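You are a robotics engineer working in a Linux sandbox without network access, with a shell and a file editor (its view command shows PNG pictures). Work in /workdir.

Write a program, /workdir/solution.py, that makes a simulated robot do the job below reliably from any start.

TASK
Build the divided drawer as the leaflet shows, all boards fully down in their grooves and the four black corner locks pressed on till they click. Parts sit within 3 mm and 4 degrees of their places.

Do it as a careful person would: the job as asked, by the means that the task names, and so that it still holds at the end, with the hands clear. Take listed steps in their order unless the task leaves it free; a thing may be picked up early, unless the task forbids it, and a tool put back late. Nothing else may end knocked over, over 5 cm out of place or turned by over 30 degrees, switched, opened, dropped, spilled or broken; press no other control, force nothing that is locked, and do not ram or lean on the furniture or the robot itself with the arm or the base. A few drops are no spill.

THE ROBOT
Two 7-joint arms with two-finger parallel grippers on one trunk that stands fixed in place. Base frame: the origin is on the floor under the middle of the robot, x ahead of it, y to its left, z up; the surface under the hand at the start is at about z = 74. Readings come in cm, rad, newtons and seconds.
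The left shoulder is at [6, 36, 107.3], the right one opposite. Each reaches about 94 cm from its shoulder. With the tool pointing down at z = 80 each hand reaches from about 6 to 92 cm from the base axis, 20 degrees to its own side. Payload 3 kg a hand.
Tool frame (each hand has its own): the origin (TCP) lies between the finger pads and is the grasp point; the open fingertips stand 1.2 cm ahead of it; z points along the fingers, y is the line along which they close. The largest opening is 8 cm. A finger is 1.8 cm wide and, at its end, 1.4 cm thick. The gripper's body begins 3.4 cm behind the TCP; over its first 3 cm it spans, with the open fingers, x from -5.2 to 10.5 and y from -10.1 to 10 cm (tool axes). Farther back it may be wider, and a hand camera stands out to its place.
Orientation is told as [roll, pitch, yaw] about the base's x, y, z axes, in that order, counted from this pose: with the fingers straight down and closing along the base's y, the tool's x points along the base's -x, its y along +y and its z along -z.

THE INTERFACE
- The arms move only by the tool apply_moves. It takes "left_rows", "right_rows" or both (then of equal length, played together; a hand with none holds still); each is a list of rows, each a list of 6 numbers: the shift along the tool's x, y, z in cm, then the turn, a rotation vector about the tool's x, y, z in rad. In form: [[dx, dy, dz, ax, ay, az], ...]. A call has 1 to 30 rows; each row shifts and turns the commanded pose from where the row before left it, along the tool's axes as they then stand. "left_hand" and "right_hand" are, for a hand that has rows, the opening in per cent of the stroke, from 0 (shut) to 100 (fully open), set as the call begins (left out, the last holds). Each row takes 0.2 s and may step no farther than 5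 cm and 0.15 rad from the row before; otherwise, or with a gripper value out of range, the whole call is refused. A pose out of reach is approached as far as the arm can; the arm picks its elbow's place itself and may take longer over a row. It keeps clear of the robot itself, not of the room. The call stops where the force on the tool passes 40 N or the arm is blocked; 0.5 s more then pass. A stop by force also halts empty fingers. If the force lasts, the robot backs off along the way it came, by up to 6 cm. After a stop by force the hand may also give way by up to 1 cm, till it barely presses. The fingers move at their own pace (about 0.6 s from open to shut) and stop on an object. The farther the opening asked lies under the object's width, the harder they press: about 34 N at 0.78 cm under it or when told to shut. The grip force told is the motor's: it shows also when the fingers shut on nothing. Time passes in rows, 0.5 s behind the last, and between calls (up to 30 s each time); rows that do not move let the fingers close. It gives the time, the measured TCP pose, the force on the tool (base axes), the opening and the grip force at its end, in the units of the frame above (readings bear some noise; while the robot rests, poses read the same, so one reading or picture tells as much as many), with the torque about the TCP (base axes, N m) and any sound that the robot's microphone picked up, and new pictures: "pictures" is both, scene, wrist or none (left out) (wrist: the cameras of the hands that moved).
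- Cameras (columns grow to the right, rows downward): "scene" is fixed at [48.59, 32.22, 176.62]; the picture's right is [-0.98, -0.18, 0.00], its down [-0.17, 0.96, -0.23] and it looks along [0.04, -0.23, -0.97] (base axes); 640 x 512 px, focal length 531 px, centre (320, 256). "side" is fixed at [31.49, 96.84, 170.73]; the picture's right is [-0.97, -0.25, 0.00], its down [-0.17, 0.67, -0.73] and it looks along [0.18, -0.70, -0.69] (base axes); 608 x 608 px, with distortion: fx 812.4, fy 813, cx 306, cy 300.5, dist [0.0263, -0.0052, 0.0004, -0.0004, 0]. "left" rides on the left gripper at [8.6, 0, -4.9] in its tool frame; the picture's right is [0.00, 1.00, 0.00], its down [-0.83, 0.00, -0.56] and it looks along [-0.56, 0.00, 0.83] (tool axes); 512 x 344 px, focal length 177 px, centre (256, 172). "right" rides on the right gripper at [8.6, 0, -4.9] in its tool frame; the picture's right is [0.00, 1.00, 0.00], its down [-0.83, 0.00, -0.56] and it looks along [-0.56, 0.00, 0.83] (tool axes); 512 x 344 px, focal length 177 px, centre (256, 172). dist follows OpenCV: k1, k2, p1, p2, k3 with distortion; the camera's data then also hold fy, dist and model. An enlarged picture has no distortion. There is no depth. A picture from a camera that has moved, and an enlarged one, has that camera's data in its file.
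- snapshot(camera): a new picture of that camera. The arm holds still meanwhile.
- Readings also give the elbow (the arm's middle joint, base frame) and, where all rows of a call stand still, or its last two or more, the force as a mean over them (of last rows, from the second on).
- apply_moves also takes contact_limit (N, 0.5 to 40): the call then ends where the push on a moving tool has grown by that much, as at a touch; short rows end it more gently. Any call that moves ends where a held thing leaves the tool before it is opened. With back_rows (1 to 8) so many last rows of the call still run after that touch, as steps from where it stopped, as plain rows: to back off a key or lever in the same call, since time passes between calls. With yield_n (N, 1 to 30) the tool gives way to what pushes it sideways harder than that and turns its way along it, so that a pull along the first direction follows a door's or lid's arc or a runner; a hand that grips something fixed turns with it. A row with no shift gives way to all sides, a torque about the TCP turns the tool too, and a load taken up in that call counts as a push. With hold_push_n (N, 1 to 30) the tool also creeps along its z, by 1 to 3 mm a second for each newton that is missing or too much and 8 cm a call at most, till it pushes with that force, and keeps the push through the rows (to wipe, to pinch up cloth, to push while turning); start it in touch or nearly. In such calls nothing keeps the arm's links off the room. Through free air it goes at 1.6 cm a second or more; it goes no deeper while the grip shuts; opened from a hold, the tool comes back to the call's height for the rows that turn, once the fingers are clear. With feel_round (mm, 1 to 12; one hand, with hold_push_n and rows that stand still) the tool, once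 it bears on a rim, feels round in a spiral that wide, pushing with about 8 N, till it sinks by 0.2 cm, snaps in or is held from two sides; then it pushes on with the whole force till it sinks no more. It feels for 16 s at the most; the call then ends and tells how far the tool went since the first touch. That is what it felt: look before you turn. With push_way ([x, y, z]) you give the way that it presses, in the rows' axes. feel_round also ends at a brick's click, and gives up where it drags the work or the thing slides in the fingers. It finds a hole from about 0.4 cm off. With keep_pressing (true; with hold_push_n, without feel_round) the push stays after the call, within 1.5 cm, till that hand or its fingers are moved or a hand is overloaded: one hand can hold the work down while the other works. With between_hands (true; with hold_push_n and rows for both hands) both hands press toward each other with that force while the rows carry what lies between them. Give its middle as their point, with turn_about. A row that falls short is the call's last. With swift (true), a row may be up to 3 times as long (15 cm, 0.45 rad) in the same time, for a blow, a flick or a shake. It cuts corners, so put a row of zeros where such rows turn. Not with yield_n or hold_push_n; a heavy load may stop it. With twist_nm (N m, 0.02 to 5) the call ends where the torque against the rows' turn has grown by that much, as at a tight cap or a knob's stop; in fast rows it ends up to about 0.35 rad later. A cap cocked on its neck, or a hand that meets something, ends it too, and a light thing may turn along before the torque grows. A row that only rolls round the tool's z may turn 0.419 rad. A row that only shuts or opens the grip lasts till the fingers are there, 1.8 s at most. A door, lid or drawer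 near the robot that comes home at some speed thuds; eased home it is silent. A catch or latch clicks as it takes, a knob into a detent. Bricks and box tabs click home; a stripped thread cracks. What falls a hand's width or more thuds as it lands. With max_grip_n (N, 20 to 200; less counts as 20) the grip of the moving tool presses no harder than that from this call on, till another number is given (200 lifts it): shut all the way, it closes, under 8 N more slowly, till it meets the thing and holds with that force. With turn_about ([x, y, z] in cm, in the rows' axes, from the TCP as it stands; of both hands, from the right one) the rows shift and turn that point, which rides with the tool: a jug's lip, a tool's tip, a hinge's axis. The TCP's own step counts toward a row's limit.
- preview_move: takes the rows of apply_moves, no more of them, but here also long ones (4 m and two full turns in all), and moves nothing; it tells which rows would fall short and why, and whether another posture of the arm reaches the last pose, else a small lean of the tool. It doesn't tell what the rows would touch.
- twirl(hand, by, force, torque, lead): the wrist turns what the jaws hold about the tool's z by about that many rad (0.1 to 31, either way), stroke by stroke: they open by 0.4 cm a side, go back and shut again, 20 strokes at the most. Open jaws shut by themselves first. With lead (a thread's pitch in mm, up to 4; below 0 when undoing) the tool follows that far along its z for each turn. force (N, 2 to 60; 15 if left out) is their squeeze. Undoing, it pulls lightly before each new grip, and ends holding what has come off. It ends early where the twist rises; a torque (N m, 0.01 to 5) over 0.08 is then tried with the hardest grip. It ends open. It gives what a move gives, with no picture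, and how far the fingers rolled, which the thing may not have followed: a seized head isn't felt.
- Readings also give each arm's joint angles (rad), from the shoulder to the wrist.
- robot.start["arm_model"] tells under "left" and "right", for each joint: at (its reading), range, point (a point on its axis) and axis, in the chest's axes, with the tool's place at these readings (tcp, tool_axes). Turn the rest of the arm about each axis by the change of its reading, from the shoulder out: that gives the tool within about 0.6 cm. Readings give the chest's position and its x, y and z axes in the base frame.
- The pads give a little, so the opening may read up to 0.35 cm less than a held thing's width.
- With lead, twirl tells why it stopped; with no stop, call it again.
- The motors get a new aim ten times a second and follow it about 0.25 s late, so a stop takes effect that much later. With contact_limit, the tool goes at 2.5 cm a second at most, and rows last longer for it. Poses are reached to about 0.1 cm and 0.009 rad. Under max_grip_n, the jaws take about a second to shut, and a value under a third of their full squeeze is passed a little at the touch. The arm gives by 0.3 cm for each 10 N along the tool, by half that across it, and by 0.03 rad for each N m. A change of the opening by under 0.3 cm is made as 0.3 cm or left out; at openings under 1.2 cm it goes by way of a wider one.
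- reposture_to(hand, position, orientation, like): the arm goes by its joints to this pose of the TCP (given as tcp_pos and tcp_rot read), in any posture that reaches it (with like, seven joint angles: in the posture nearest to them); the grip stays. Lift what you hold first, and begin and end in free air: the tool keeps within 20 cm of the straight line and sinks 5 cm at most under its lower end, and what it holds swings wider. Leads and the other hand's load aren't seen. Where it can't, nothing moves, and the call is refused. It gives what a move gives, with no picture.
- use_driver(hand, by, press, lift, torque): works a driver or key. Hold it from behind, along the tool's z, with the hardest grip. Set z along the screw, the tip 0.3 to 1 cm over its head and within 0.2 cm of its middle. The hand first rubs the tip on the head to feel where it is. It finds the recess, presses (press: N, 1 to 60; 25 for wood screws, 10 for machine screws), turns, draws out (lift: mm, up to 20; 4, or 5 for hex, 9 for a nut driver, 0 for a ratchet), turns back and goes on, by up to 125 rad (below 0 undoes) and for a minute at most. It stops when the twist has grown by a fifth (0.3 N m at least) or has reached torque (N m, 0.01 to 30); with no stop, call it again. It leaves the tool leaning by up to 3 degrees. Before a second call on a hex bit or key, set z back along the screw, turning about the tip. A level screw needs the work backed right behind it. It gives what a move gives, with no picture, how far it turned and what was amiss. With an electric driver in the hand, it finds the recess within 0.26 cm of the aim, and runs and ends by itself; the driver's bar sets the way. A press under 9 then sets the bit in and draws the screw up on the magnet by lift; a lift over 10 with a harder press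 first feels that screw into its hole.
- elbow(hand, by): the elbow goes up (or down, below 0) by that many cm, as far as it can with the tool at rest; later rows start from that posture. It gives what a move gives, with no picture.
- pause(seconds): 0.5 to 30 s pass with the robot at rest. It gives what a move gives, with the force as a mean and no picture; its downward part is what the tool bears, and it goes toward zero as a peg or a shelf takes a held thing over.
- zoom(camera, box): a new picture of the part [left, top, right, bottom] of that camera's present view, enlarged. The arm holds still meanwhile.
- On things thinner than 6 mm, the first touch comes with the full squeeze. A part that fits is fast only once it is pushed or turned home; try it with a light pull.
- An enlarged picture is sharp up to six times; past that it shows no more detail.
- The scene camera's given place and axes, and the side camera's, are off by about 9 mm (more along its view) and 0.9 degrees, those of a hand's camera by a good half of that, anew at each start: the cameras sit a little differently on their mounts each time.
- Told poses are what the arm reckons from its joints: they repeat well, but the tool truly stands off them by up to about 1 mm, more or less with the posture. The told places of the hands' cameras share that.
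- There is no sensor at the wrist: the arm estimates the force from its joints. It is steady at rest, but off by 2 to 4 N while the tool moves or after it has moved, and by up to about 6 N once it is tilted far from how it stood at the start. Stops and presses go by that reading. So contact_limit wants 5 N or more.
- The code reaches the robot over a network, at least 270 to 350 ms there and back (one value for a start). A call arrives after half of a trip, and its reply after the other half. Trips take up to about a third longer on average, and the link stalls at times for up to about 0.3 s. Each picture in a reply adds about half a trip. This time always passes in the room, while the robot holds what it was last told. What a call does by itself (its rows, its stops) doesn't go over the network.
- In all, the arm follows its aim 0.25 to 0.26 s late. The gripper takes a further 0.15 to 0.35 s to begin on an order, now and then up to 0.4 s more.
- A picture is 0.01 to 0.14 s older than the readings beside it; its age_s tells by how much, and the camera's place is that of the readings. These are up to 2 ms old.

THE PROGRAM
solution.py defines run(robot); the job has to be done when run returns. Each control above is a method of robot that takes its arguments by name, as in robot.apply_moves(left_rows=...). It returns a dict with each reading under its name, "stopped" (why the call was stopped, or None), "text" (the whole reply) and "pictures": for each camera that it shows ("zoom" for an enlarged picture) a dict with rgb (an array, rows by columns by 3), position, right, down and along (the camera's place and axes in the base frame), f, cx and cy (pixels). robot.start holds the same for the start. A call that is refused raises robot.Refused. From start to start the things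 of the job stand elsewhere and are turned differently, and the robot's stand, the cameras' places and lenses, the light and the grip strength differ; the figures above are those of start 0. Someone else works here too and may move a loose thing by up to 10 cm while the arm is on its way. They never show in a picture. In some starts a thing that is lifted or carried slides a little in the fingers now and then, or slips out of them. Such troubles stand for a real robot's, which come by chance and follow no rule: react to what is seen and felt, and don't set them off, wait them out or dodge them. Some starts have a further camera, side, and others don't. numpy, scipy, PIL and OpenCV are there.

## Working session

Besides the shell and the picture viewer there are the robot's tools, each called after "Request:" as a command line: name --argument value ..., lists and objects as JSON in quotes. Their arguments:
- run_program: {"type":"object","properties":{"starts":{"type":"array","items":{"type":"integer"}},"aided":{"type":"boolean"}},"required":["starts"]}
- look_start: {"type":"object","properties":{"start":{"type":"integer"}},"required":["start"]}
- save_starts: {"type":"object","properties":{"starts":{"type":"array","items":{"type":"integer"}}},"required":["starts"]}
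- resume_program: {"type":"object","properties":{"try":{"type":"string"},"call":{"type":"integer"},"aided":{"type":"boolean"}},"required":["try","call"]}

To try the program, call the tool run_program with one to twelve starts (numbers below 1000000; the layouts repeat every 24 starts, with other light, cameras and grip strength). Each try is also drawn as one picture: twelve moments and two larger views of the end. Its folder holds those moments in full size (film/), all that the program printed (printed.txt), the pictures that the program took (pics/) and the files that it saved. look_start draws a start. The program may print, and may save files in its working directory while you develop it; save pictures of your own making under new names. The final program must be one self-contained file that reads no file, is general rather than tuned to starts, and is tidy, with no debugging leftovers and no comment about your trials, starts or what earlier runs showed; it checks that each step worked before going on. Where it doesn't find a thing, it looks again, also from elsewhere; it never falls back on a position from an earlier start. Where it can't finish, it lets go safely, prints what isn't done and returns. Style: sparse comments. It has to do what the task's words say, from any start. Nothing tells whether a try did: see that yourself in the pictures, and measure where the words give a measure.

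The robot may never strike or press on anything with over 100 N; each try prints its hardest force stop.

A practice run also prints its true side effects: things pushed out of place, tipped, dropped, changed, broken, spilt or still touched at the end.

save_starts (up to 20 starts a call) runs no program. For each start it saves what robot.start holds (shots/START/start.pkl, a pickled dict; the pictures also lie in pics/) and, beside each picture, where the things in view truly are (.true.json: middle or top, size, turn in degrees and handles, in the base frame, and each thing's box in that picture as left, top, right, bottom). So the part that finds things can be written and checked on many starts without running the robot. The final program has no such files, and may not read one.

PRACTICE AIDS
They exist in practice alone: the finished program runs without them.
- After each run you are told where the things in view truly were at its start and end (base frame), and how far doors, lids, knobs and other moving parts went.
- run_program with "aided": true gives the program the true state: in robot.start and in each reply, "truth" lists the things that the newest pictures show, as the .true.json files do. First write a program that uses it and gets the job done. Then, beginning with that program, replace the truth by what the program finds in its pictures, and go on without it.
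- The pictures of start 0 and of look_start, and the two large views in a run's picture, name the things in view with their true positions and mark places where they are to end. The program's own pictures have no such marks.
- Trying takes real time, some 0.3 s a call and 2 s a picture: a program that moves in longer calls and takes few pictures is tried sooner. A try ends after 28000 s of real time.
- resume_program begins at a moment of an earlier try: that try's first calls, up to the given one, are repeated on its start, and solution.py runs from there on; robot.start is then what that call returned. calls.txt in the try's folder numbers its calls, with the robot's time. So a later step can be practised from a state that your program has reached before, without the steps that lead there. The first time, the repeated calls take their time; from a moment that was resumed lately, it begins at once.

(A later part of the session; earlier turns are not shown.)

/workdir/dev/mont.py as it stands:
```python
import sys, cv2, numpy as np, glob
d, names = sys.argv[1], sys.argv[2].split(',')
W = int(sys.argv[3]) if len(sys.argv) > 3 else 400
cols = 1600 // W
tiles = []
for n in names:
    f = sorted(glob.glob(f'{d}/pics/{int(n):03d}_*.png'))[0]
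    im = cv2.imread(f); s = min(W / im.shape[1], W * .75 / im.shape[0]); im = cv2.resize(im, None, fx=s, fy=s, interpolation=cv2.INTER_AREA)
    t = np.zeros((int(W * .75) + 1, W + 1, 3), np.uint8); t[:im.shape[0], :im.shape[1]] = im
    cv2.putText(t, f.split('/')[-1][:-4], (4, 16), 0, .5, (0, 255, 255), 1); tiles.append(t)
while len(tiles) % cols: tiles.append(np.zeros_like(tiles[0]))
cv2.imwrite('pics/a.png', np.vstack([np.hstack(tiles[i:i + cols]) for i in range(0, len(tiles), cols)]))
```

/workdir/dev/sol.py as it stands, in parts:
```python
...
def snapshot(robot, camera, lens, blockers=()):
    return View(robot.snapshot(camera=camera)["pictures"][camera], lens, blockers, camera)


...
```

View /workdir/pics/a.png

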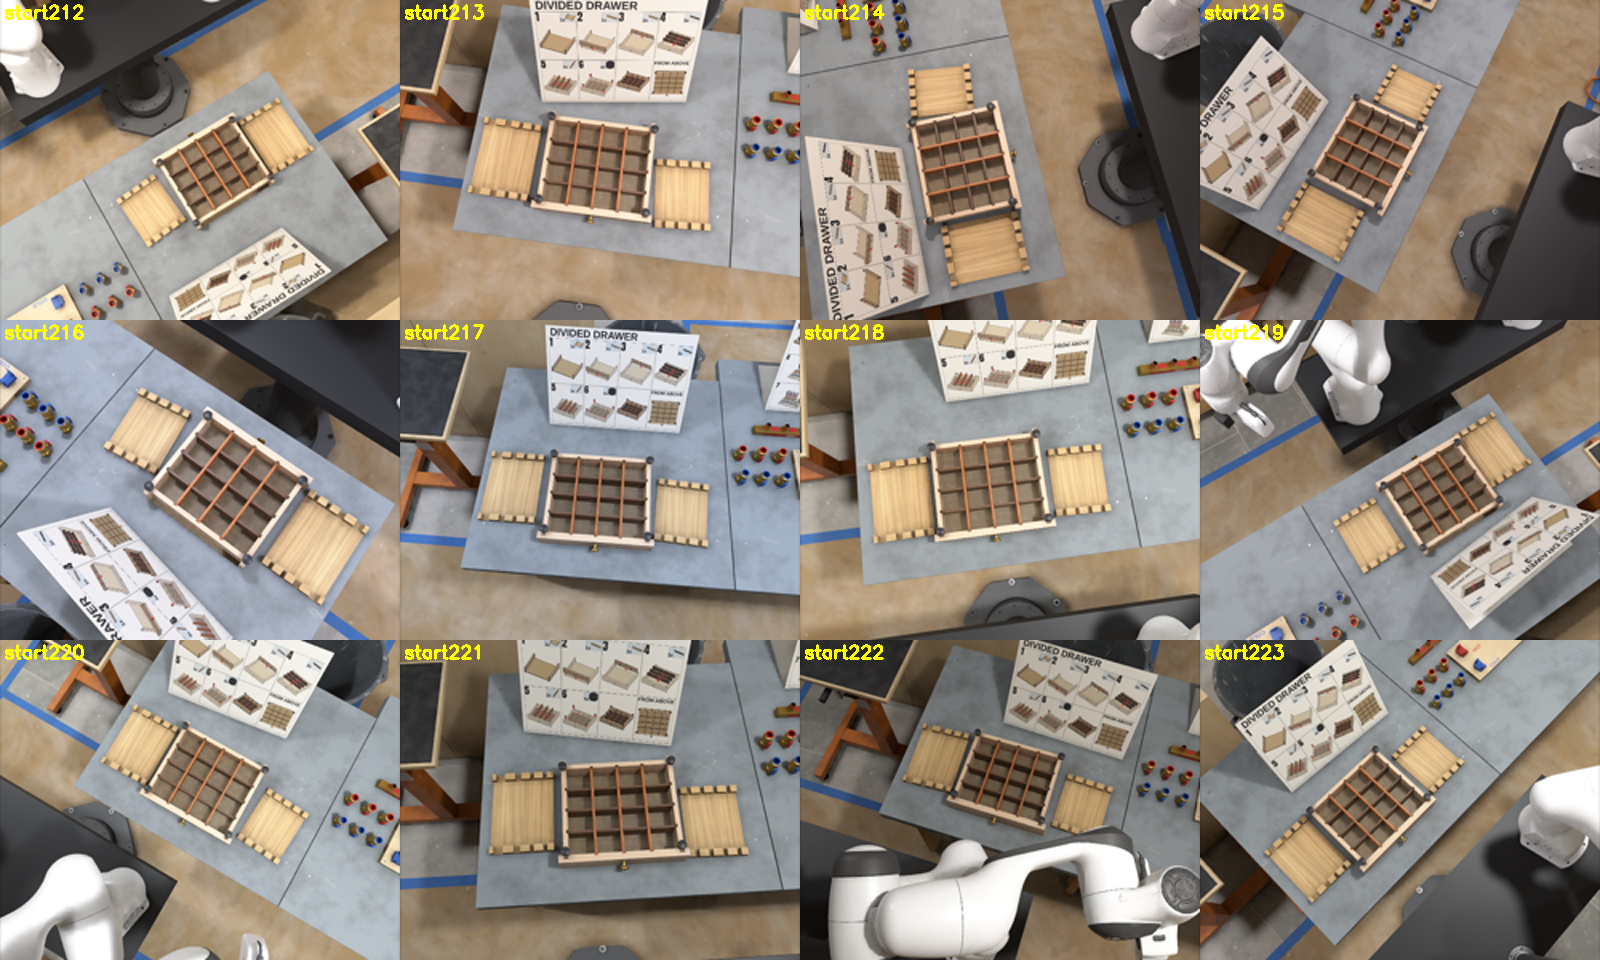

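Request:
run_program --starts '[224,225,226,227,228,229,230,231,232,233,234,235]'

```text
start 224: the program ran to its end; ended at 671 s after 273 calls; force stops 0; side effects: none; picture: runs/039_start224/film.png
truly, at the start (base frame, cm): drawer front middle [35.7, 29.9, 77.6], turned -136.0 degrees; drawer back middle [39.6, 25.9, 77.2], turned -136.0 degrees; long divider middle [42.2, 23.2, 76.8], turned 44.0 degrees; long divider middle [44.6, 20.8, 76.8], turned 44.0 degrees; long divider middle [70.8, -9.1, 76.8], turned 45.0 degrees; short divider middle [73.3, -11.6, 76.8], turned 45.0 degrees; short divider middle [75.8, -14.0, 76.8], turned 45.0 degrees; short divider middle [78.3, -16.5, 76.8], turned 45.0 degrees; corner lock middle [65.4, -25.8, 74.6], turned 127.0 degrees; corner lock middle [88.8, -4.8, 74.6], turned 93.0 degrees; corner lock middle [56.4, -14.9, 74.6], turned 82.0 degrees; corner lock middle [91.2, -12.0, 74.6], turned 12.0 degrees; wide board holder middle [40.5, 25.0, 74.9], turned -46.0 degrees; narrow board holder middle [74.6, -12.8, 74.9], turned -45.0 degrees; drawer base middle [59.9, 8.4, 77.4], turned -45.0 degrees; drawer leaflet middle [88.5, 24.8, 87.3], turned -40.0 degrees
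truly, at the end (base frame, cm): drawer front middle [50.1, -1.3, 77.1], turned -45.0 degrees; drawer back middle [67.8, 16.2, 77.5], turned -45.0 degrees; long divider middle [59.4, 7.9, 77.1], turned -45.0 degrees; long divider middle [55.5, 3.9, 77.1], turned -45.0 degrees; long divider middle [63.4, 11.8, 77.1], turned 135.0 degrees; short divider middle [54.7, 12.5, 77.1], turned 45.0 degrees; short divider middle [64.1, 3.3, 77.1], turned 45.0 degrees; short divider middle [59.5, 7.9, 77.1], turned 45.0 degrees; corner lock middle [77.6, 6.3, 80.9], turned -91.0 degrees; corner lock middle [42.0, 10.0, 80.9], turned 27.0 degrees; corner lock middle [57.8, 26.2, 80.9], turned -162.0 degrees; corner lock middle [61.5, -9.5, 80.9], turned 118.0 degrees; jack crank middle [20.4, 69.9, 72.5], turned to -0.0 degrees (shut 0.0, open 5400.0); jack table middle [30.4, 79.9, 75.0], slid to -0.0 (shut 0.0, open 30.0)
truly, parts that move: jack crank turns from 0 (shut) to 5400 (open) degrees: -0 at the start, -0 to -0 on the way, -0 at the end; jack table slides from 0 (shut) to 300 (open) mm: -0 at the start, -0 to -0 on the way, -0 at the end

start 225: the program ran to its end; ended at 593 s after 259 calls; force stops 0; side effects: none; picture: runs/039_start225/film.png
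truly, at the start (base frame, cm): drawer front middle [50.0, 0.0, 77.6], turned -180.0 degrees; drawer back middle [50.0, -5.6, 77.2], turned -180.0 degrees; long divider middle [50.0, -9.3, 76.8], turned 0.0 degrees; long divider middle [50.0, -12.7, 76.8], turned 0.0 degrees; long divider middle [47.2, -50.4, 76.8], turned -5.0 degrees; short divider middle [46.8, -53.9, 76.8], turned -5.0 degrees; short divider middle [46.5, -57.4, 76.8], turned -5.0 degrees; short divider middle [46.2, -60.9, 76.8], turned -5.0 degrees; corner lock middle [30.5, -57.8, 74.6], turned -129.0 degrees; corner lock middle [40.3, -66.8, 74.6], turned -87.0 degrees; corner lock middle [65.7, -47.3, 74.6], turned 14.0 degrees; corner lock middle [54.1, -67.0, 74.6], turned 105.0 degrees; wide board holder middle [50.0, -6.8, 74.9], turned -90.0 degrees; narrow board holder middle [46.7, -55.6, 74.9], turned -95.0 degrees; drawer base middle [48.3, -31.4, 77.4], turned -90.0 degrees; blue valve middle [58.0, -73.5, 76.7], turned -90.0 degrees
truly, at the end (base frame, cm): drawer front middle [34.4, -31.2, 77.1], turned -90.0 degrees; drawer back middle [59.4, -31.1, 77.5], turned -90.0 degrees; long divider middle [53.2, -31.1, 77.1], turned 90.0 degrees; long divider middle [47.6, -31.1, 77.1], turned 90.0 degrees; long divider middle [42.0, -31.1, 77.1], turned 90.0 degrees; short divider middle [47.6, -24.5, 77.1], turned 0.0 degrees; short divider middle [47.6, -37.8, 77.1], turned 0.0 degrees; short divider middle [47.6, -31.1, 77.1], turned 0.0 degrees; corner lock middle [36.8, -45.0, 80.9], turned 140.0 degrees; corner lock middle [59.4, -45.1, 80.9], turned -57.0 degrees; corner lock middle [36.7, -17.4, 80.9], turned 68.0 degrees; corner lock middle [59.3, -17.1, 80.9], turned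 128.0 degrees
truly, parts that move: jack crank turns from 0 (shut) to 5400 (open) degrees: -0 at the start, -0 to -0 on the way, -0 at the end

start 226: the program ran to its end; ended at 806 s after 350 calls; force stops 0; side effects: none; picture: runs/039_start226/film.png
truly, at the start (base frame, cm): drawer front middle [53.9, 30.3, 77.6], turned -178.0 degrees; drawer back middle [54.1, 24.6, 77.2], turned -178.0 degrees; long divider middle [54.2, 20.9, 76.8], turned 2.0 degrees; long divider middle [54.4, 17.5, 76.8], turned 2.0 degrees; long divider middle [54.0, -24.1, 76.8], turned -2.0 degrees; short divider middle [53.9, -27.6, 76.8], turned -2.0 degrees; short divider middle [53.8, -31.1, 76.8], turned -2.0 degrees; short divider middle [53.6, -34.6, 76.8], turned -2.0 degrees; corner lock middle [41.0, -20.1, 74.6], turned -139.0 degrees; corner lock middle [37.7, -31.9, 74.6], turned -121.0 degrees; corner lock middle [73.6, -35.6, 74.6], turned 41.0 degrees; corner lock middle [67.0, -19.2, 74.6], turned -87.0 degrees; wide board holder middle [54.2, 23.4, 74.9], turned -88.0 degrees; narrow board holder middle [53.8, -29.4, 74.9], turned -92.0 degrees; blue valve middle [68.0, -43.5, 76.7], turned -90.0 degrees; drawer base middle [58.3, -1.4, 77.4], turned -90.0 degrees
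truly, at the end (base frame, cm): drawer front middle [44.3, -1.5, 77.1], turned -90.0 degrees; drawer back middle [69.3, -1.4, 77.5], turned -90.0 degrees; long divider middle [57.4, -1.5, 77.1], turned 90.0 degrees; long divider middle [51.8, -1.5, 77.1], turned -90.0 degrees; long divider middle [63.0, -1.5, 77.1], turned -90.0 degrees; short divider middle [57.4, -8.1, 77.1], turned 0.0 degrees; short divider middle [57.4, -1.5, 77.1], turned 0.0 degrees; short divider middle [57.4, 5.1, 77.1], turned 0.0 degrees; corner lock middle [69.2, 12.6, 80.9], turned 11.0 degrees; corner lock middle [46.7, -15.3, 80.9], turned 24.0 degrees; corner lock middle [69.3, -15.4, 80.9], turned 15.0 degrees; corner lock middle [46.6, 12.3, 80.9], turned 88.0 degrees
truly, parts that move: jack crank turns from 0 (shut) to 5400 (open) degrees: -0 at the start, -0 to -0 on the way, -0 at the end

start 227: the program ran to its end; ended at 777 s after 337 calls; force stops 0; side effects: none; picture: runs/039_start227/film.png
truly, at the start (base frame, cm): drawer front middle [36.6, 36.4, 77.6], turned -134.0 degrees; drawer back middle [40.7, 32.5, 77.2], turned -134.0 degrees; long divider middle [43.4, 30.0, 76.8], turned 46.0 degrees; long divider middle [45.8, 27.6, 76.8], turned 46.0 degrees; long divider middle [71.4, -0.5, 76.8], turned 49.0 degrees; short divider middle [74.0, -2.7, 76.8], turned 49.0 degrees; short divider middle [76.7, -5.0, 76.8], turned 49.0 degrees; short divider middle [79.3, -7.3, 76.8], turned 49.0 degrees; corner lock middle [64.0, -15.5, 74.6], turned -151.0 degrees; corner lock middle [87.1, 18.8, 74.6], turned -2.0 degrees; corner lock middle [84.8, -9.8, 74.6], turned -45.0 degrees; corner lock middle [71.4, -24.4, 74.6], turned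 140.0 degrees; narrow board holder middle [75.4, -3.9, 74.9], turned -41.0 degrees; drawer base middle [59.9, 15.5, 77.4], turned -45.0 degrees; drawer leaflet middle [75.4, 44.0, 87.3], turned -58.0 degrees; wide board holder middle [41.6, 31.7, 74.9], turned -44.0 degrees
truly, at the end (base frame, cm): drawer front middle [50.0, 5.3, 77.1], turned -46.0 degrees; drawer back middle [67.8, 22.7, 77.5], turned -46.0 degrees; long divider middle [59.3, 14.5, 77.1], turned 134.0 degrees; long divider middle [55.3, 10.6, 77.1], turned -46.0 degrees; long divider middle [63.4, 18.4, 77.1], turned 134.0 degrees; short divider middle [64.0, 9.8, 77.1], turned 44.0 degrees; short divider middle [59.3, 14.4, 77.1], turned 44.0 degrees; short divider middle [54.7, 19.2, 77.1], turned 44.0 degrees; corner lock middle [77.5, 12.7, 80.9], turned -126.0 degrees; corner lock middle [61.2, -2.9, 80.9], turned 28.0 degrees; corner lock middle [41.9, 16.8, 80.9], turned -87.0 degrees; corner lock middle [57.9, 32.7, 80.9], turned -47.0 degrees; jack crank middle [20.4, 77.0, 72.5], turned to -0.0 degrees (shut 0.0, open 5400.0); jack table middle [30.4, 87.0, 75.0], slid to -0.0 (shut 0.0, open 30.0)
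truly, parts that move: jack crank turns from 0 (shut) to 5400 (open) degrees: -0 at the start, -0 to -0 on the way, -0 at the end; jack table slides from 0 (shut) to 300 (open) mm: -0 at the start, -0 to -0 on the way, -0 at the end

start 228: the program ran to its end; ended at 826 s after 329 calls; force stops 0; side effects: none; picture: runs/039_start228/film.png
truly, at the start (base frame, cm): drawer front middle [73.2, 35.9, 77.6], turned 178.0 degrees; drawer back middle [73.0, 30.2, 77.2], turned 178.0 degrees; long divider middle [72.9, 26.5, 76.8], turned -2.0 degrees; long divider middle [72.8, 23.1, 76.8], turned -2.0 degrees; long divider middle [69.3, -18.5, 76.8], turned 6.0 degrees; short divider middle [69.7, -22.0, 76.8], turned 6.0 degrees; short divider middle [70.1, -25.5, 76.8], turned 6.0 degrees; short divider middle [70.5, -29.0, 76.8], turned 6.0 degrees; corner lock middle [56.7, -4.2, 74.6], turned -129.0 degrees; corner lock middle [54.2, -24.6, 74.6], turned -76.0 degrees; corner lock middle [55.1, -10.5, 74.6], turned -130.0 degrees; corner lock middle [87.6, -28.9, 74.6], turned 125.0 degrees; wide board holder middle [73.0, 29.0, 74.9], turned -92.0 degrees; narrow board holder middle [69.9, -23.8, 74.9], turned -84.0 degrees; drawer base middle [73.3, 3.6, 77.4], turned -90.0 degrees
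truly, at the end (base frame, cm): drawer front middle [58.8, 12.4, 77.1], turned -99.0 degrees; drawer back middle [83.4, 8.5, 77.5], turned -99.0 degrees; long divider middle [71.7, 10.3, 77.1], turned -99.0 degrees; long divider middle [66.2, 11.2, 77.1], turned -99.0 degrees; long divider middle [77.2, 9.5, 77.1], turned -99.0 degrees; short divider middle [70.7, 3.8, 77.1], turned -9.0 degrees; short divider middle [71.7, 10.3, 77.1], turned -9.0 degrees; short divider middle [72.8, 16.9, 77.1], turned -9.0 degrees; corner lock middle [58.9, -1.6, 80.9], turned -158.0 degrees; corner lock middle [81.2, -5.3, 80.9], turned 127.0 degrees; corner lock middle [85.6, 22.3, 80.9], turned 8.0 degrees; corner lock middle [63.2, 25.6, 80.9], turned 133.0 degrees
The long divider slipped out of the right hand.

start 229: the program ran to its end; ended at 794 s after 339 calls; force stops 0; side effects: none; picture: runs/039_start229/film.png
truly, at the start (base frame, cm): drawer front middle [57.5, 35.2, 77.6], turned -180.0 degrees; drawer back middle [57.5, 29.5, 77.2], turned -180.0 degrees; long divider middle [57.5, 25.8, 76.8], turned 0.0 degrees; long divider middle [57.5, 22.4, 76.8], turned 0.0 degrees; long divider middle [53.3, -16.2, 76.8], turned 0.0 degrees; short divider middle [53.3, -19.7, 76.8], turned 0.0 degrees; short divider middle [53.2, -23.2, 76.8], turned 0.0 degrees; short divider middle [53.2, -26.7, 76.8], turned 0.0 degrees; corner lock middle [37.6, -33.0, 74.6], turned -18.0 degrees; corner lock middle [34.2, -26.1, 74.6], turned 70.0 degrees; corner lock middle [73.3, -26.9, 74.6], turned -110.0 degrees; corner lock middle [66.8, -30.4, 74.6], turned 158.0 degrees; narrow board holder middle [53.3, -21.4, 74.9], turned -90.0 degrees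; wide board holder middle [57.5, 28.3, 74.9], turned -90.0 degrees; blue valve middle [63.0, -38.5, 76.7], turned -90.0 degrees; red valve middle [71.0, -38.5, 76.7], turned -90.0 degrees
truly, at the end (base frame, cm): drawer front middle [39.5, 3.5, 77.1], turned -90.0 degrees; drawer back middle [64.4, 3.5, 77.5], turned -90.0 degrees; long divider middle [52.6, 3.5, 77.1], turned -90.0 degrees; long divider middle [47.0, 3.5, 77.1], turned -90.0 degrees; long divider middle [58.2, 3.5, 77.1], turned 90.0 degrees; short divider middle [52.7, 10.1, 77.1], turned 0.0 degrees; short divider middle [52.6, -3.1, 77.1], turned 0.0 degrees; short divider middle [52.5, 3.5, 77.1], turned 0.0 degrees; corner lock middle [41.8, 17.3, 80.9], turned 29.0 degrees; corner lock middle [64.4, 17.5, 80.9], turned 70.0 degrees; corner lock middle [41.8, -10.3, 80.9], turned 36.0 degrees; corner lock middle [64.4, -10.5, 80.9], turned 134.0 degrees
truly, parts that move: jack crank turns from 0 (shut) to 5400 (open) degrees: -0 at the start, -0 to -0 on the way, -0 at the end
The long divider slipped out of the left hand.

start 230: the program ran to its end; ended at 803 s after 327 calls; force stops 0; side effects: none; picture: runs/039_start230/film.png
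truly, at the start (base frame, cm): drawer front middle [53.2, 30.2, 77.6], turned 180.0 degrees; drawer back middle [53.2, 24.6, 77.2], turned 180.0 degrees; long divider middle [53.2, 20.9, 76.8], turned 0.0 degrees; long divider middle [53.2, 17.5, 76.8], turned 0.0 degrees; long divider middle [47.9, -24.1, 76.8], turned 5.0 degrees; short divider middle [48.3, -27.6, 76.8], turned 5.0 degrees; short divider middle [48.6, -31.1, 76.8], turned 5.0 degrees; short divider middle [48.9, -34.6, 76.8], turned 5.0 degrees; corner lock middle [28.1, -19.1, 74.6], turned 121.0 degrees; corner lock middle [31.0, -10.7, 74.6], turned -54.0 degrees; corner lock middle [31.5, -33.5, 74.6], turned 68.0 degrees; corner lock middle [29.9, -24.0, 74.6], turned 121.0 degrees; wide board holder middle [53.2, 23.4, 74.9], turned -90.0 degrees; narrow board holder middle [48.4, -29.4, 74.9], turned -85.0 degrees; drawer base middle [48.2, -1.4, 77.4], turned -90.0 degrees; drawer leaflet middle [76.5, -8.6, 87.3], turned -89.0 degrees
truly, at the end (base frame, cm): drawer front middle [34.4, -1.5, 77.1], turned -90.0 degrees; drawer back middle [59.4, -1.6, 77.5], turned -90.0 degrees; long divider middle [47.5, -1.5, 77.1], turned -90.0 degrees; long divider middle [41.9, -1.5, 77.1], turned -90.0 degrees; long divider middle [53.1, -1.6, 77.1], turned 90.0 degrees; short divider middle [47.5, -8.1, 77.1], turned 0.0 degrees; short divider middle [47.6, -1.5, 77.1], turned 0.0 degrees; short divider middle [47.6, 5.1, 77.1], turned 0.0 degrees; corner lock middle [36.6, -15.3, 80.9], turned 42.0 degrees; corner lock middle [36.8, 12.3, 80.9], turned -35.0 degrees; corner lock middle [59.4, 12.4, 80.9], turned 32.0 degrees; corner lock middle [59.2, -15.6, 80.9], turned -10.0 degrees
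truly, parts that move: jack crank turns from 0 (shut) to 5400 (open) degrees: -0 at the start, -0 to -0 on the way, -0 at the end

start 231: the program ran to its end; ended at 714 s after 294 calls; force stops 0; side effects: none; picture: runs/039_start231/film.png
truly, at the start (base frame, cm): drawer front middle [58.6, 35.6, 77.6], turned -179.0 degrees; drawer back middle [58.7, 30.0, 77.2], turned -179.0 degrees; long divider middle [58.7, 26.3, 76.8], turned 1.0 degrees; long divider middle [58.8, 22.9, 76.8], turned 1.0 degrees; long divider middle [62.2, -16.1, 76.8], turned 2.0 degrees; short divider middle [62.3, -19.6, 76.8], turned 2.0 degrees; short divider middle [62.5, -23.1, 76.8], turned 2.0 degrees; short divider middle [62.6, -26.6, 76.8], turned 2.0 degrees; corner lock middle [45.5, -8.2, 74.6], turned -57.0 degrees; corner lock middle [43.7, -21.1, 74.6], turned 128.0 degrees; corner lock middle [48.3, -31.8, 74.6], turned 170.0 degrees; corner lock middle [78.1, -27.0, 74.6], turned -74.0 degrees; narrow board holder middle [62.4, -21.3, 74.9], turned -88.0 degrees; wide board holder middle [58.7, 28.8, 74.9], turned -89.0 degrees; blue valve middle [73.0, -38.5, 76.7], turned -90.0 degrees; blue valve middle [73.0, -44.5, 76.7], turned -90.0 degrees
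truly, at the end (base frame, cm): drawer front middle [49.3, 3.5, 77.1], turned -90.0 degrees; drawer back middle [74.1, 3.5, 77.5], turned -90.0 degrees; long divider middle [62.3, 3.6, 77.1], turned 90.0 degrees; long divider middle [56.7, 3.6, 77.1], turned -90.0 degrees; long divider middle [67.9, 3.5, 77.1], turned -90.0 degrees; short divider middle [62.3, 10.2, 77.1], turned 0.0 degrees; short divider middle [62.2, -3.1, 77.1], turned 0.0 degrees; short divider middle [62.3, 3.5, 77.1], turned 0.0 degrees; corner lock middle [51.5, -10.2, 80.9], turned -81.0 degrees; corner lock middle [74.2, 17.5, 80.9], turned 117.0 degrees; corner lock middle [74.1, -10.5, 80.9], turned 92.0 degrees; corner lock middle [51.6, 17.4, 80.9], turned -50.0 degrees

start 232: the program ran to its end; ended at 930 s after 354 calls; force stops 0; side effects: none; picture: runs/039_start232/film.png
truly, at the start (base frame, cm): drawer front middle [46.5, 31.0, 77.6], turned 180.0 degrees; drawer back middle [46.5, 25.4, 77.2], turned 180.0 degrees; long divider middle [46.5, 21.7, 76.8], turned 0.0 degrees; long divider middle [46.5, 18.3, 76.8], turned 0.0 degrees; long divider middle [42.2, -24.8, 76.8], turned 1.0 degrees; short divider middle [42.3, -28.3, 76.8], turned 1.0 degrees; short divider middle [42.3, -31.8, 76.8], turned 1.0 degrees; short divider middle [42.4, -35.3, 76.8], turned 1.0 degrees; corner lock middle [30.4, -7.2, 74.6], turned -98.0 degrees; corner lock middle [31.1, -18.3, 74.6], turned 106.0 degrees; corner lock middle [63.7, -33.2, 74.6], turned -68.0 degrees; corner lock middle [55.3, -20.2, 74.6], turned 97.0 degrees; wide board holder middle [46.5, 24.2, 74.9], turned -90.0 degrees; narrow board holder middle [42.3, -30.1, 74.9], turned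 -89.0 degrees; blue valve middle [58.0, -43.5, 76.7], turned -90.0 degrees; drawer base middle [48.2, -1.4, 77.4], turned -90.0 degrees
truly, at the end (base frame, cm): drawer front middle [34.5, -1.0, 77.1], turned -91.0 degrees; drawer back middle [59.4, -1.2, 77.5], turned -91.0 degrees; long divider middle [47.6, -1.1, 77.1], turned 89.0 degrees; long divider middle [42.0, -1.1, 77.1], turned 89.0 degrees; long divider middle [53.2, -1.2, 77.1], turned -91.0 degrees; short divider middle [47.5, -7.7, 77.1], turned -1.0 degrees; short divider middle [47.6, -1.1, 77.1], turned -1.0 degrees; short divider middle [47.7, 5.4, 77.1], turned -1.0 degrees; corner lock middle [36.9, 12.8, 80.9], turned -89.0 degrees; corner lock middle [36.7, -14.8, 80.9], turned -150.0 degrees; corner lock middle [59.5, 12.8, 80.9], turned -15.0 degrees; corner lock middle [59.3, -15.2, 80.9], turned 173.0 degrees
The back slipped out of the right hand.
The short divider slipped out of the right hand.

start 233: the program ran to its end; ended at 724 s after 280 calls; force stops 0; side effects: none; picture: runs/039_start233/film.png
truly, at the start (base frame, cm): drawer front middle [44.8, 31.0, 77.6], turned -137.0 degrees; drawer back middle [48.7, 26.9, 77.2], turned -137.0 degrees; long divider middle [51.2, 24.1, 76.8], turned 43.0 degrees; long divider middle [53.5, 21.6, 76.8], turned 43.0 degrees; long divider middle [75.1, -9.8, 76.8], turned 46.0 degrees; short divider middle [77.6, -12.2, 76.8], turned 46.0 degrees; short divider middle [80.2, -14.6, 76.8], turned 46.0 degrees; short divider middle [82.7, -17.1, 76.8], turned 46.0 degrees; corner lock middle [55.5, -14.7, 74.6], turned -52.0 degrees; corner lock middle [52.7, -9.9, 74.6], turned -150.0 degrees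; corner lock middle [90.3, -17.5, 74.6], turned -26.0 degrees; corner lock middle [70.5, -28.9, 74.6], turned 123.0 degrees; narrow board holder middle [78.9, -13.4, 74.9], turned -44.0 degrees; wide board holder middle [49.5, 26.0, 74.9], turned -47.0 degrees; drawer base middle [63.4, 4.8, 77.4], turned -45.0 degrees; drawer leaflet middle [90.1, 21.9, 87.3], turned -46.0 degrees
truly, at the end (base frame, cm): drawer front middle [53.0, -4.4, 77.1], turned -46.0 degrees; drawer back middle [71.1, 12.7, 77.5], turned -46.0 degrees; long divider middle [62.5, 4.5, 77.1], turned -46.0 degrees; long divider middle [58.5, 0.7, 77.1], turned -46.0 degrees; long divider middle [66.6, 8.4, 77.1], turned -46.0 degrees; short divider middle [67.1, -0.2, 77.1], turned 44.0 degrees; short divider middle [62.5, 4.5, 77.1], turned 44.0 degrees; short divider middle [58.0, 9.3, 77.1], turned 43.0 degrees; corner lock middle [45.2, 7.1, 80.9], turned -43.0 degrees; corner lock middle [64.3, -12.9, 80.9], turned -63.0 degrees; corner lock middle [61.4, 22.9, 80.9], turned -58.0 degrees; corner lock middle [80.7, 2.6, 80.9], turned -91.0 degrees; jack crank middle [23.9, 66.3, 72.5], turned to -0.0 degrees (shut 0.0, open 5400.0); jack table middle [33.9, 76.4, 75.0], slid to -0.0 (shut 0.0, open 30.0)
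truly, parts that move: jack crank turns from 0 (shut) to 5400 (open) degrees: -0 at the start, -0 to -0 on the way, -0 at the end; jack table slides from 0 (shut) to 300 (open) mm: -0 at the start, -0 to -0 on the way, -0 at the end

start 234: the program ran to its end; ended at 709 s after 293 calls; force stops 0; side effects: none; picture: runs/039_start234/film.png
truly, at the start (base frame, cm): drawer front middle [53.6, -5.1, 77.6], turned 179.0 degrees; drawer back middle [53.5, -10.8, 77.2], turned 179.0 degrees; long divider middle [53.4, -14.5, 76.8], turned -1.0 degrees; long divider middle [53.4, -17.9, 76.8], turned -1.0 degrees; long divider middle [51.8, -56.3, 76.8], turned 3.0 degrees; short divider middle [52.0, -59.7, 76.8], turned 3.0 degrees; short divider middle [52.2, -63.2, 76.8], turned 3.0 degrees; short divider middle [52.3, -66.7, 76.8], turned 3.0 degrees; corner lock middle [36.4, -66.8, 74.6], turned -32.0 degrees; corner lock middle [33.0, -55.3, 74.6], turned 55.0 degrees; corner lock middle [34.6, -32.1, 74.6], turned -80.0 degrees; corner lock middle [71.2, -44.3, 74.6], turned 125.0 degrees; wide board holder middle [53.5, -12.0, 74.9], turned -91.0 degrees; narrow board holder middle [52.1, -61.5, 74.9], turned -87.0 degrees; drawer base middle [53.2, -36.4, 77.4], turned -90.0 degrees
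truly, at the end (base frame, cm): drawer front middle [39.4, -36.5, 77.1], turned -90.0 degrees; drawer back middle [64.4, -36.5, 77.5], turned -90.0 degrees; long divider middle [52.5, -36.5, 77.1], turned 90.0 degrees; long divider middle [46.9, -36.5, 77.1], turned 90.0 degrees; long divider middle [58.1, -36.5, 77.1], turned 90.0 degrees; short divider middle [52.5, -29.9, 77.1], turned 0.0 degrees; short divider middle [52.5, -43.1, 77.1], turned 0.0 degrees; short divider middle [52.6, -36.5, 77.1], turned 0.0 degrees; corner lock middle [41.7, -50.3, 80.9], turned -122.0 degrees; corner lock middle [41.7, -22.7, 80.9], turned 140.0 degrees; corner lock middle [64.3, -22.5, 80.9], turned -97.0 degrees; corner lock middle [64.3, -50.5, 80.9], turned 131.0 degrees

start 235: the program ran to its end; ended at 719 s after 301 calls; force stops 0; side effects: none; picture: runs/039_start235/film.png
truly, at the start (base frame, cm): drawer front middle [47.9, 29.7, 77.6], turned -179.0 degrees; drawer back middle [47.9, 24.1, 77.2], turned -179.0 degrees; long divider middle [48.0, 20.4, 76.8], turned 1.0 degrees; long divider middle [48.0, 17.0, 76.8], turned 1.0 degrees; long divider middle [46.0, -20.9, 76.8], turned 3.0 degrees; short divider middle [46.2, -24.4, 76.8], turned 3.0 degrees; short divider middle [46.4, -27.9, 76.8], turned 3.0 degrees; short divider middle [46.6, -31.4, 76.8], turned 3.0 degrees; corner lock middle [29.8, -32.6, 74.6], turned -29.0 degrees; corner lock middle [42.7, -36.7, 74.6], turned -111.0 degrees; corner lock middle [62.7, -30.9, 74.6], turned 67.0 degrees; corner lock middle [67.4, -37.3, 74.6], turned -109.0 degrees; narrow board holder middle [46.3, -26.2, 74.9], turned -87.0 degrees; wide board holder middle [48.0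, 22.9, 74.9], turned -89.0 degrees; blue valve middle [58.0, -43.5, 76.7], turned -90.0 degrees; red valve middle [66.0, -43.5, 76.7], turned -90.0 degrees
truly, at the end (base frame, cm): drawer front middle [34.4, -1.1, 77.1], turned -90.0 degrees; drawer back middle [59.3, -1.1, 77.5], turned -90.0 degrees; long divider middle [53.0, -1.1, 77.1], turned -90.0 degrees; long divider middle [47.4, -1.1, 77.1], turned 90.0 degrees; long divider middle [41.8, -1.1, 77.1], turned 90.0 degrees; short divider middle [47.4, 5.5, 77.1], turned 0.0 degrees; short divider middle [47.4, -7.7, 77.1], turned 0.0 degrees; short divider middle [47.4, -1.1, 77.1], turned 0.0 degrees; corner lock middle [36.7, 12.7, 80.9], turned 145.0 degrees; corner lock middle [59.3, -15.1, 80.9], turned -177.0 degrees; corner lock middle [59.3, 12.9, 80.9], turned 106.0 degrees; corner lock middle [36.7, -14.9, 80.9], turned 1.0 degrees
The long divider slipped out of the right hand.
```

View /workdir/runs/039_start228/film.png

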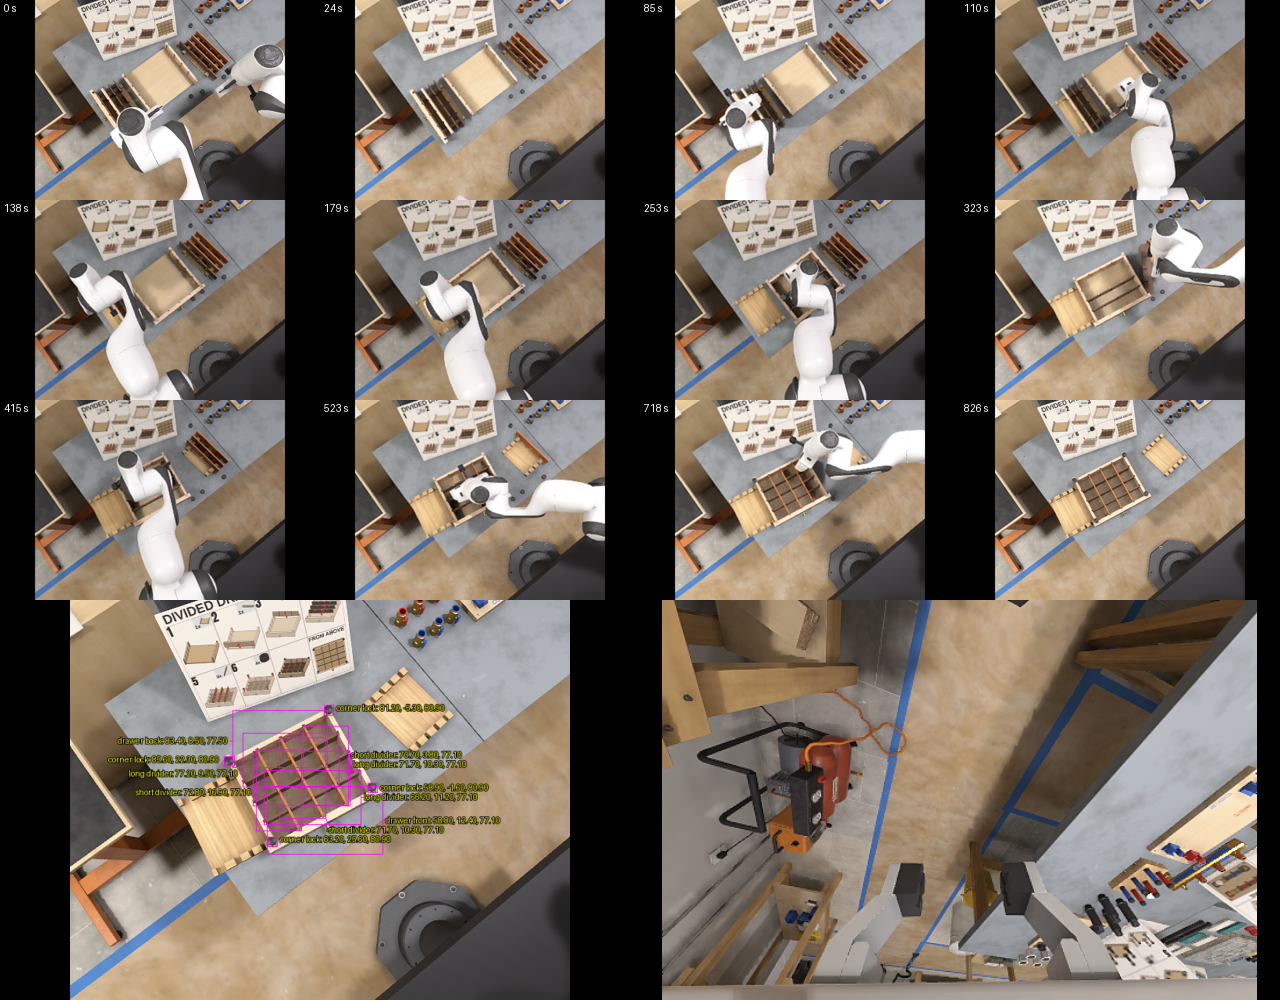

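```bash
cd /workdir && ls runs/039_start228/pics | grep -v json | grep -v zoom | tr '\n' ' '; echo; ls runs/039_start228/film
```

```text
000_left.png 000_right.png 000_scene.png 000_side.png 007_scene.png 013_left.png 016_left.png 019_left.png 022_left.png 026_left.png 034_left.png 040_left.png 048_left.png 050_left.png 059_left.png 062_left.png 069_left.png 074_left.png 081_left.png 084_left.png 091_left.png 101_left.png 108_left.png 111_left.png 118_left.png 122_left.png 129_left.png 135_right.png 138_right.png 140_right.png 142_right.png 146_right.png 155_right.png 157_right.png 159_right.png 161_right.png 164_right.png 175_left.png 185_left.png 188_left.png 191_left.png 198_left.png 204_left.png 211_right.png 218_right.png 222_right.png 228_right.png 231_right.png 238_right.png 242_right.png 249_right.png 251_right.png 257_right.png 263_right.png 269_right.png 272_scene.png 281_left.png 289_left.png 308_right.png 316_right.png 332_right.png 339_right.png 353_right.png 362_right.png 
00_0s.png
01_24s.png
02_85s.png
03_110s.png
04_138s.png
05_179s.png
06_253s.png
07_323s.png
08_415s.png
09_523s.png
10_718s.png
11_826s.png
```

```bash
cd /workdir && python3 dev/mont.py runs/039_start228 118,122,129,135,138,140,142,146,155,157,159,161 && awk '$2>235 && $2<345' runs/039_start228/calls.txt | awk '{printf "%s:%s:%s ", $1,$2,substr($4,1,4)}'; echo; python3 - <<'EOF'
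import json,glob
for n in (118,122,129,135,138,140,142,146,155):
    f=glob.glob(f'/workdir/runs/039_start228/pics/{n:03d}_*.json')[0]; print(f.split('/')[-1], json.load(open(f))['position'])
EOF
```

```text
91:237.9:appl 92:238.2:snap 93:238.7:zoom 94:241.2:appl 95:245.8:appl 96:246.2:snap 97:246.7:zoom 98:252.7:appl 99:254.1:appl 100:255.5:appl 101:258.7:appl 102:259.0:snap 103:267.5:appl 104:270.6:appl 105:272.1:repo 106:277.2:appl 107:277.6:snap 108:282.3:appl 109:282.6:snap 110:288.0:appl 111:288.3:snap 112:293.0:appl 113:293.3:snap 114:304.7:appl 115:305.9:appl 116:306.2:snap 117:308.2:appl 118:310.6:appl 119:312.1:appl 120:314.1:appl 121:317.0:appl 122:318.9:appl 123:323.2:appl 124:323.5:snap 125:326.2:appl 126:326.5:snap 127:332.2:appl 128:332.5:snap 129:335.0:appl 130:335.3:snap 
118_left.json [68.88, 15.89, 91.59]
122_left.json [68.91, 15.9, 89.14]
129_left.json [58.0, 15.8, 91.98]
135_right.json [57.41, -13.74, 107.65]
138_right.json [74.92, 5.84, 99.8]
140_right.json [60.09, -0.24, 107.64]
142_right.json [60.84, -2.01, 99.62]
146_right.json [82.27, -17.16, 89.87]
155_right.json [61.01, -19.04, 96.67]
```

View /workdir/pics/a.png

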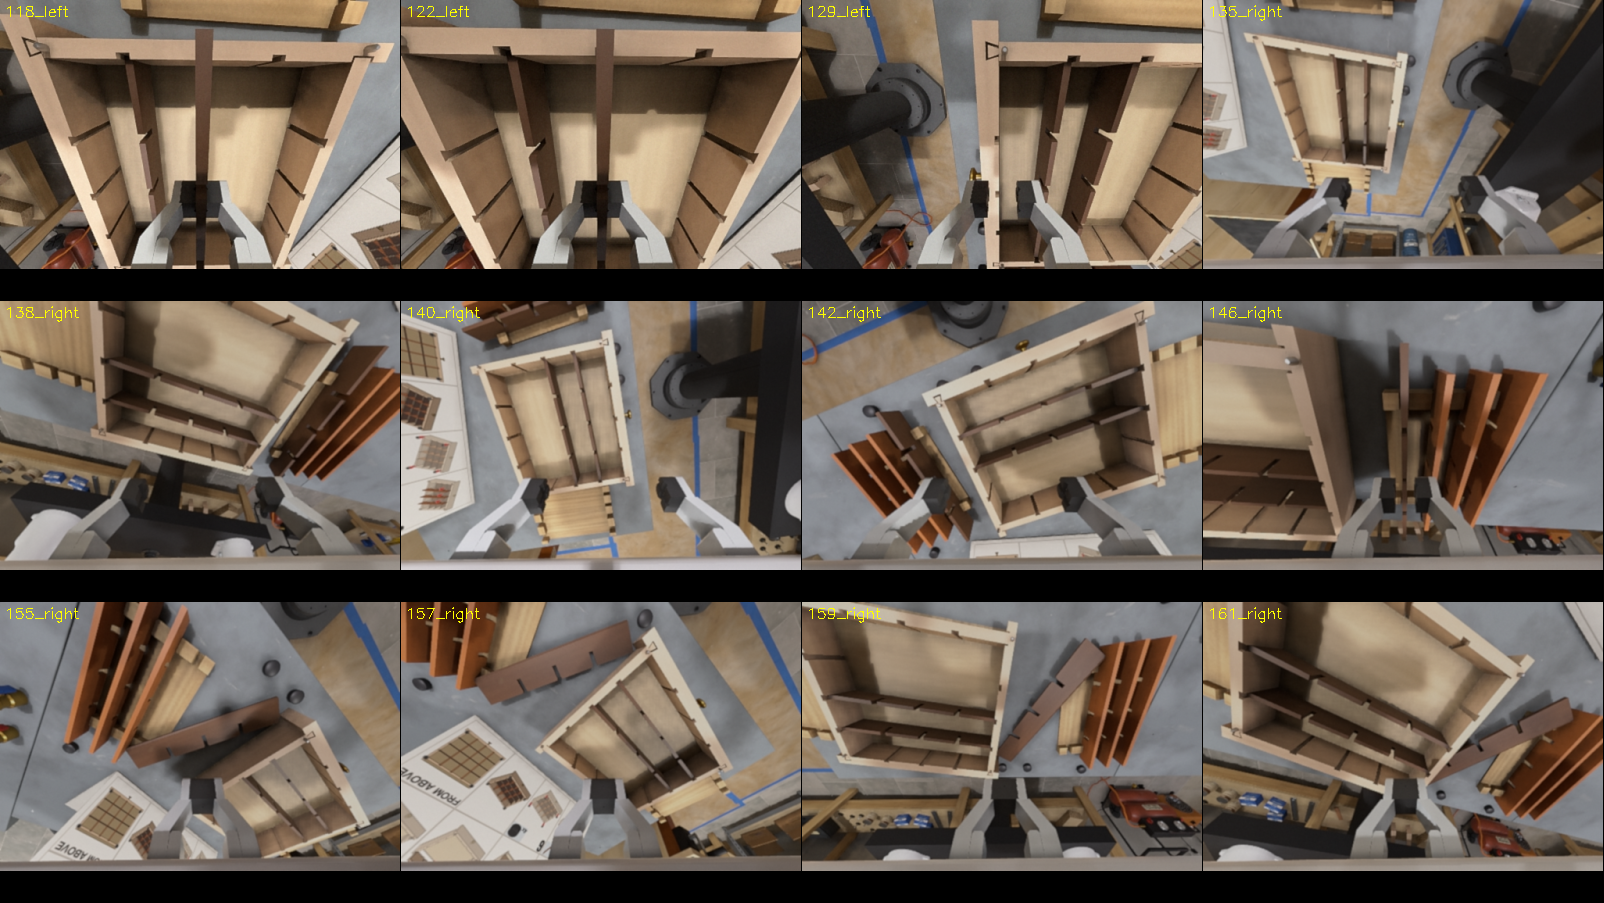

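```bash
cd /workdir && cat > solution.py <<'EOF'
import cv2, numpy as np
def run(robot):
    s = robot.start
    print({k: s.get(k) for k in ("stopped", "right_tcp_pos", "right_tcp_rot", "right_wrist_force", "right_torque", "right_finger_gap")})
    print([l for l in s["text"].splitlines() if "heard" in l or "stop" in l])
    for c in ("scene", "side", "right"):
        r = robot.snapshot(camera=c); cv2.imwrite(f"probe_{c}.png", np.asarray(r["pictures"][c]["rgb"])[..., ::-1])
EOF
sed -n 1,92p src/d_arm.py
```

```text
# ---------------------------------------------------------------- the arms

class Lost(Trouble):
    """A part isn't where it should be. T is the pose at which it was last known."""

    def __init__(self, kind, T):
        super().__init__(f"the {kind.name} got lost")
        self.kind, self.T = kind, T


class Stuck(Trouble):
    """A hand, or what it holds, doesn't get to a pose."""


class Arm:
    STROKE = 8.0
    STRETCH, WRIST_BACK, WRIST_OFFSET = 71.9, 20.7, 8.8
    ROLL_RANGE = np.radians(164)

    def __init__(self, robot, side):
        self.robot, self.side = robot, side
        self.sign = 1 if side == "left" else -1
        self.shoulder = np.array(robot.start["chest position"]) + (6, 36 * self.sign, 0)
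        self.gate = tool_pose((36, 45 * self.sign, TABLE + 38), 0.4 * self.sign)
        self.rest = tool_pose((12, 69 * self.sign, TABLE + 38), 1.2 * self.sign)
        self.lens, self.parked = Lens(0.6, 0.015), False
        self.load, self.sounds, self.shunned = None, "", []
        self.read(robot.start)
        self.easy_joints = list(self.joints)
        self.eye = View(robot.start["pictures"][side], self.lens)
        self.eye.told = inv(self.T) @ self.eye.told

    def read(self, reply):
        rot = Rotation.from_euler("xyz", reply[self.side + "_tcp_rot"]).as_matrix() @ FLIP
        self.T = pose(rot, reply[self.side + "_tcp_pos"])
        self.gap, self.joints = reply[self.side + "_finger_gap"], reply[self.side + "_joint angles"]
        self.force = np.array(reply.get(self.side + "_mean force") or reply[self.side + "_wrist_force"])
        self.sounds += " ".join(line for line in reply.get("text", "").splitlines() if line.startswith("heard"))

    def roll(self, T):
        """The middle of the wrist's range of yaw at this place, and the tool's yaw from it."""
        out = T[:3, 3] - self.WRIST_BACK * T[:3, 2] - self.shoulder
        middle = np.arctan2(out[1], out[0]) - self.sign * np.pi / 4
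        return middle, wrap(np.arctan2(-T[0, 1], T[1, 1]) - middle)

    def yaw(self, T):
        return sum(self.roll(T))

    def wrist(self, T):
        """The wrist's frame for a pose of the tool, with y along its housing."""
        out = T[:3, 3] - self.WRIST_BACK * T[:3, 2] - self.shoulder
        side = out - (out @ T[:3, 2]) * T[:3, 2]
        side /= np.linalg.norm(side) + 1e-9
        return pose(np.c_[side, self.sign * np.cross(T[:3, 2], side), T[:3, 2]],
                    self.shoulder + out - self.WRIST_OFFSET * side)

    def room(self, T, skin, bodies):
        """How far the wrist and the points that ride with the tool stay from the bodies, the table and the trunk."""
        return clearance(np.r_[apply(T, skin), apply(self.wrist(T), WRIST)], [*bodies, Body(TRUNK, np.eye(4))])

    def slack(self, T):
        """How many cm the arm has to spare at this pose; the wrist's roll counts a cm for five degrees."""
        out = T[:3, 3] - self.WRIST_BACK * T[:3, 2] - self.shoulder
        along = out @ T[:3, 2]
        stretch = np.hypot(along, np.sqrt(max(out @ out - along ** 2, 0)) - self.WRIST_OFFSET)
        return min(self.STRETCH - stretch, stretch - 20, np.degrees(self.ROLL_RANGE - abs(self.roll(T)[1])) / 5)

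    def strain(self, *poses):
        """A cost for poses near the end of the arm's range, or near one that failed."""
        least = min(self.slack(T) for T in poses)
        failures = sum(apart(poses[0], raised(T, poses[0][2, 3] - T[2, 3]), np.eye(3) * 10) < 1.5 for T in self.shunned)
        return np.inf if least < 0.05 else 6 * max(0, 1 - least / 5) ** 2 + 4 * failures

    def between(self, a, b, share):
        yaw_a, yaw_b = self.yaw(a), self.yaw(b)
        lean_a, lean_b = turn([0, 0, -yaw_a]) @ a[:3, :3], turn([0, 0, -yaw_b]) @ b[:3, :3]
        lean = lean_a @ turn(share * untwist(pose(lean_a.T @ lean_b))[3:])
        return pose(turn([0, 0, yaw_a + share * (yaw_b - yaw_a)]) @ lean, a[:3, 3] + share * (b[:3, 3] - a[:3, 3]))

    def steps(self, poses, step=4.0):
        path = [poses[0]]
        for a, b in zip(poses, poses[1:]):
            angle = 8 * np.linalg.norm(untwist(inv(a) @ self.between(a, b, 1 / 8))[3:])
            count = int(np.ceil(max(apart(a, b, (0, 0, 0)) / step, angle / min(0.13, step / 25), 1) - 1e-6))
            path += [self.between(a, b, (k + 1) / count) for k in range(count)]
        return path

    def rows(self, poses, step):
        path = self.steps([self.T, *poses], step)
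        return [untwist(inv(a) @ b).tolist() for a, b in zip(path, path[1:])]

    def reaches(self, *poses):
```

Request:
resume_program --try "runs/039_start228" --call 120

```text
start 228: the program ran to its end; ended at 316 s after 3 calls; force stops 0; side effects: wj cross2 is still touched; picture: runs/040_start228/film.png
truly, at the start (base frame, cm): drawer front middle [73.2, 35.9, 77.6], turned 178.0 degrees; drawer back middle [73.0, 30.2, 77.2], turned 178.0 degrees; long divider middle [72.9, 26.5, 76.8], turned -2.0 degrees; long divider middle [72.8, 23.1, 76.8], turned -2.0 degrees; long divider middle [69.3, -18.5, 76.8], turned 6.0 degrees; short divider middle [69.7, -22.0, 76.8], turned 6.0 degrees; short divider middle [70.1, -25.5, 76.8], turned 6.0 degrees; short divider middle [70.5, -29.0, 76.8], turned 6.0 degrees; corner lock middle [56.7, -4.2, 74.6], turned -129.0 degrees; corner lock middle [54.2, -24.6, 74.6], turned -76.0 degrees; corner lock middle [55.1, -10.5, 74.6], turned -130.0 degrees; corner lock middle [87.6, -28.9, 74.6], turned 125.0 degrees; wide board holder middle [73.0, 29.0, 74.9], turned -92.0 degrees; narrow board holder middle [69.9, -23.8, 74.9], turned -84.0 degrees; drawer base middle [73.3, 3.6, 77.4], turned -90.0 degrees
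truly, at the end (base frame, cm): drawer front middle [56.0, 3.6, 77.1], turned -90.0 degrees; drawer back middle [80.9, 3.8, 77.5], turned -89.0 degrees; long divider middle [69.1, 3.7, 77.1], turned -90.0 degrees; long divider middle [63.5, 3.6, 77.1], turned -90.0 degrees; long divider middle [69.4, -18.6, 77.1], turned 6.0 degrees; short divider middle [69.7, -22.0, 76.8], turned 6.0 degrees; short divider middle [70.1, -25.5, 76.8], turned 6.0 degrees; short divider middle [70.5, -29.0, 76.8], turned 6.0 degrees; corner lock middle [55.0, -4.2, 74.6], turned -127.0 degrees; corner lock middle [54.2, -24.6, 74.6], turned -76.0 degrees; corner lock middle [55.0, -10.5, 74.6], turned -129.0 degrees; corner lock middle [87.6, -28.9, 74.6], turned 125.0 degrees; narrow board holder middle [69.9, -23.8, 74.9], turned -84.0 degrees; blue valve middle [83.0, -38.5, 76.7], turned -90.0 degrees; drawer base middle [69.8, 3.7, 77.4], turned -89.0 degrees; red valve middle [91.0, -38.5, 76.7], turned -90.0 degrees
truly, parts that move: jack crank turns from 0 (shut) to 5400 (open) degrees: -0 at the start, -0 to -0 on the way, -0 at the end
{'stopped': None, 'right_tcp_pos': [73.96, -18.18, 80.13], 'right_tcp_rot': [-0.002, 0.05, -3.033], 'right_wrist_force': [0.2, 0.4, -1.7], 'right_torque': [-0.24, -0.06, -0.36], 'right_finger_gap': 0.49}
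[]
```

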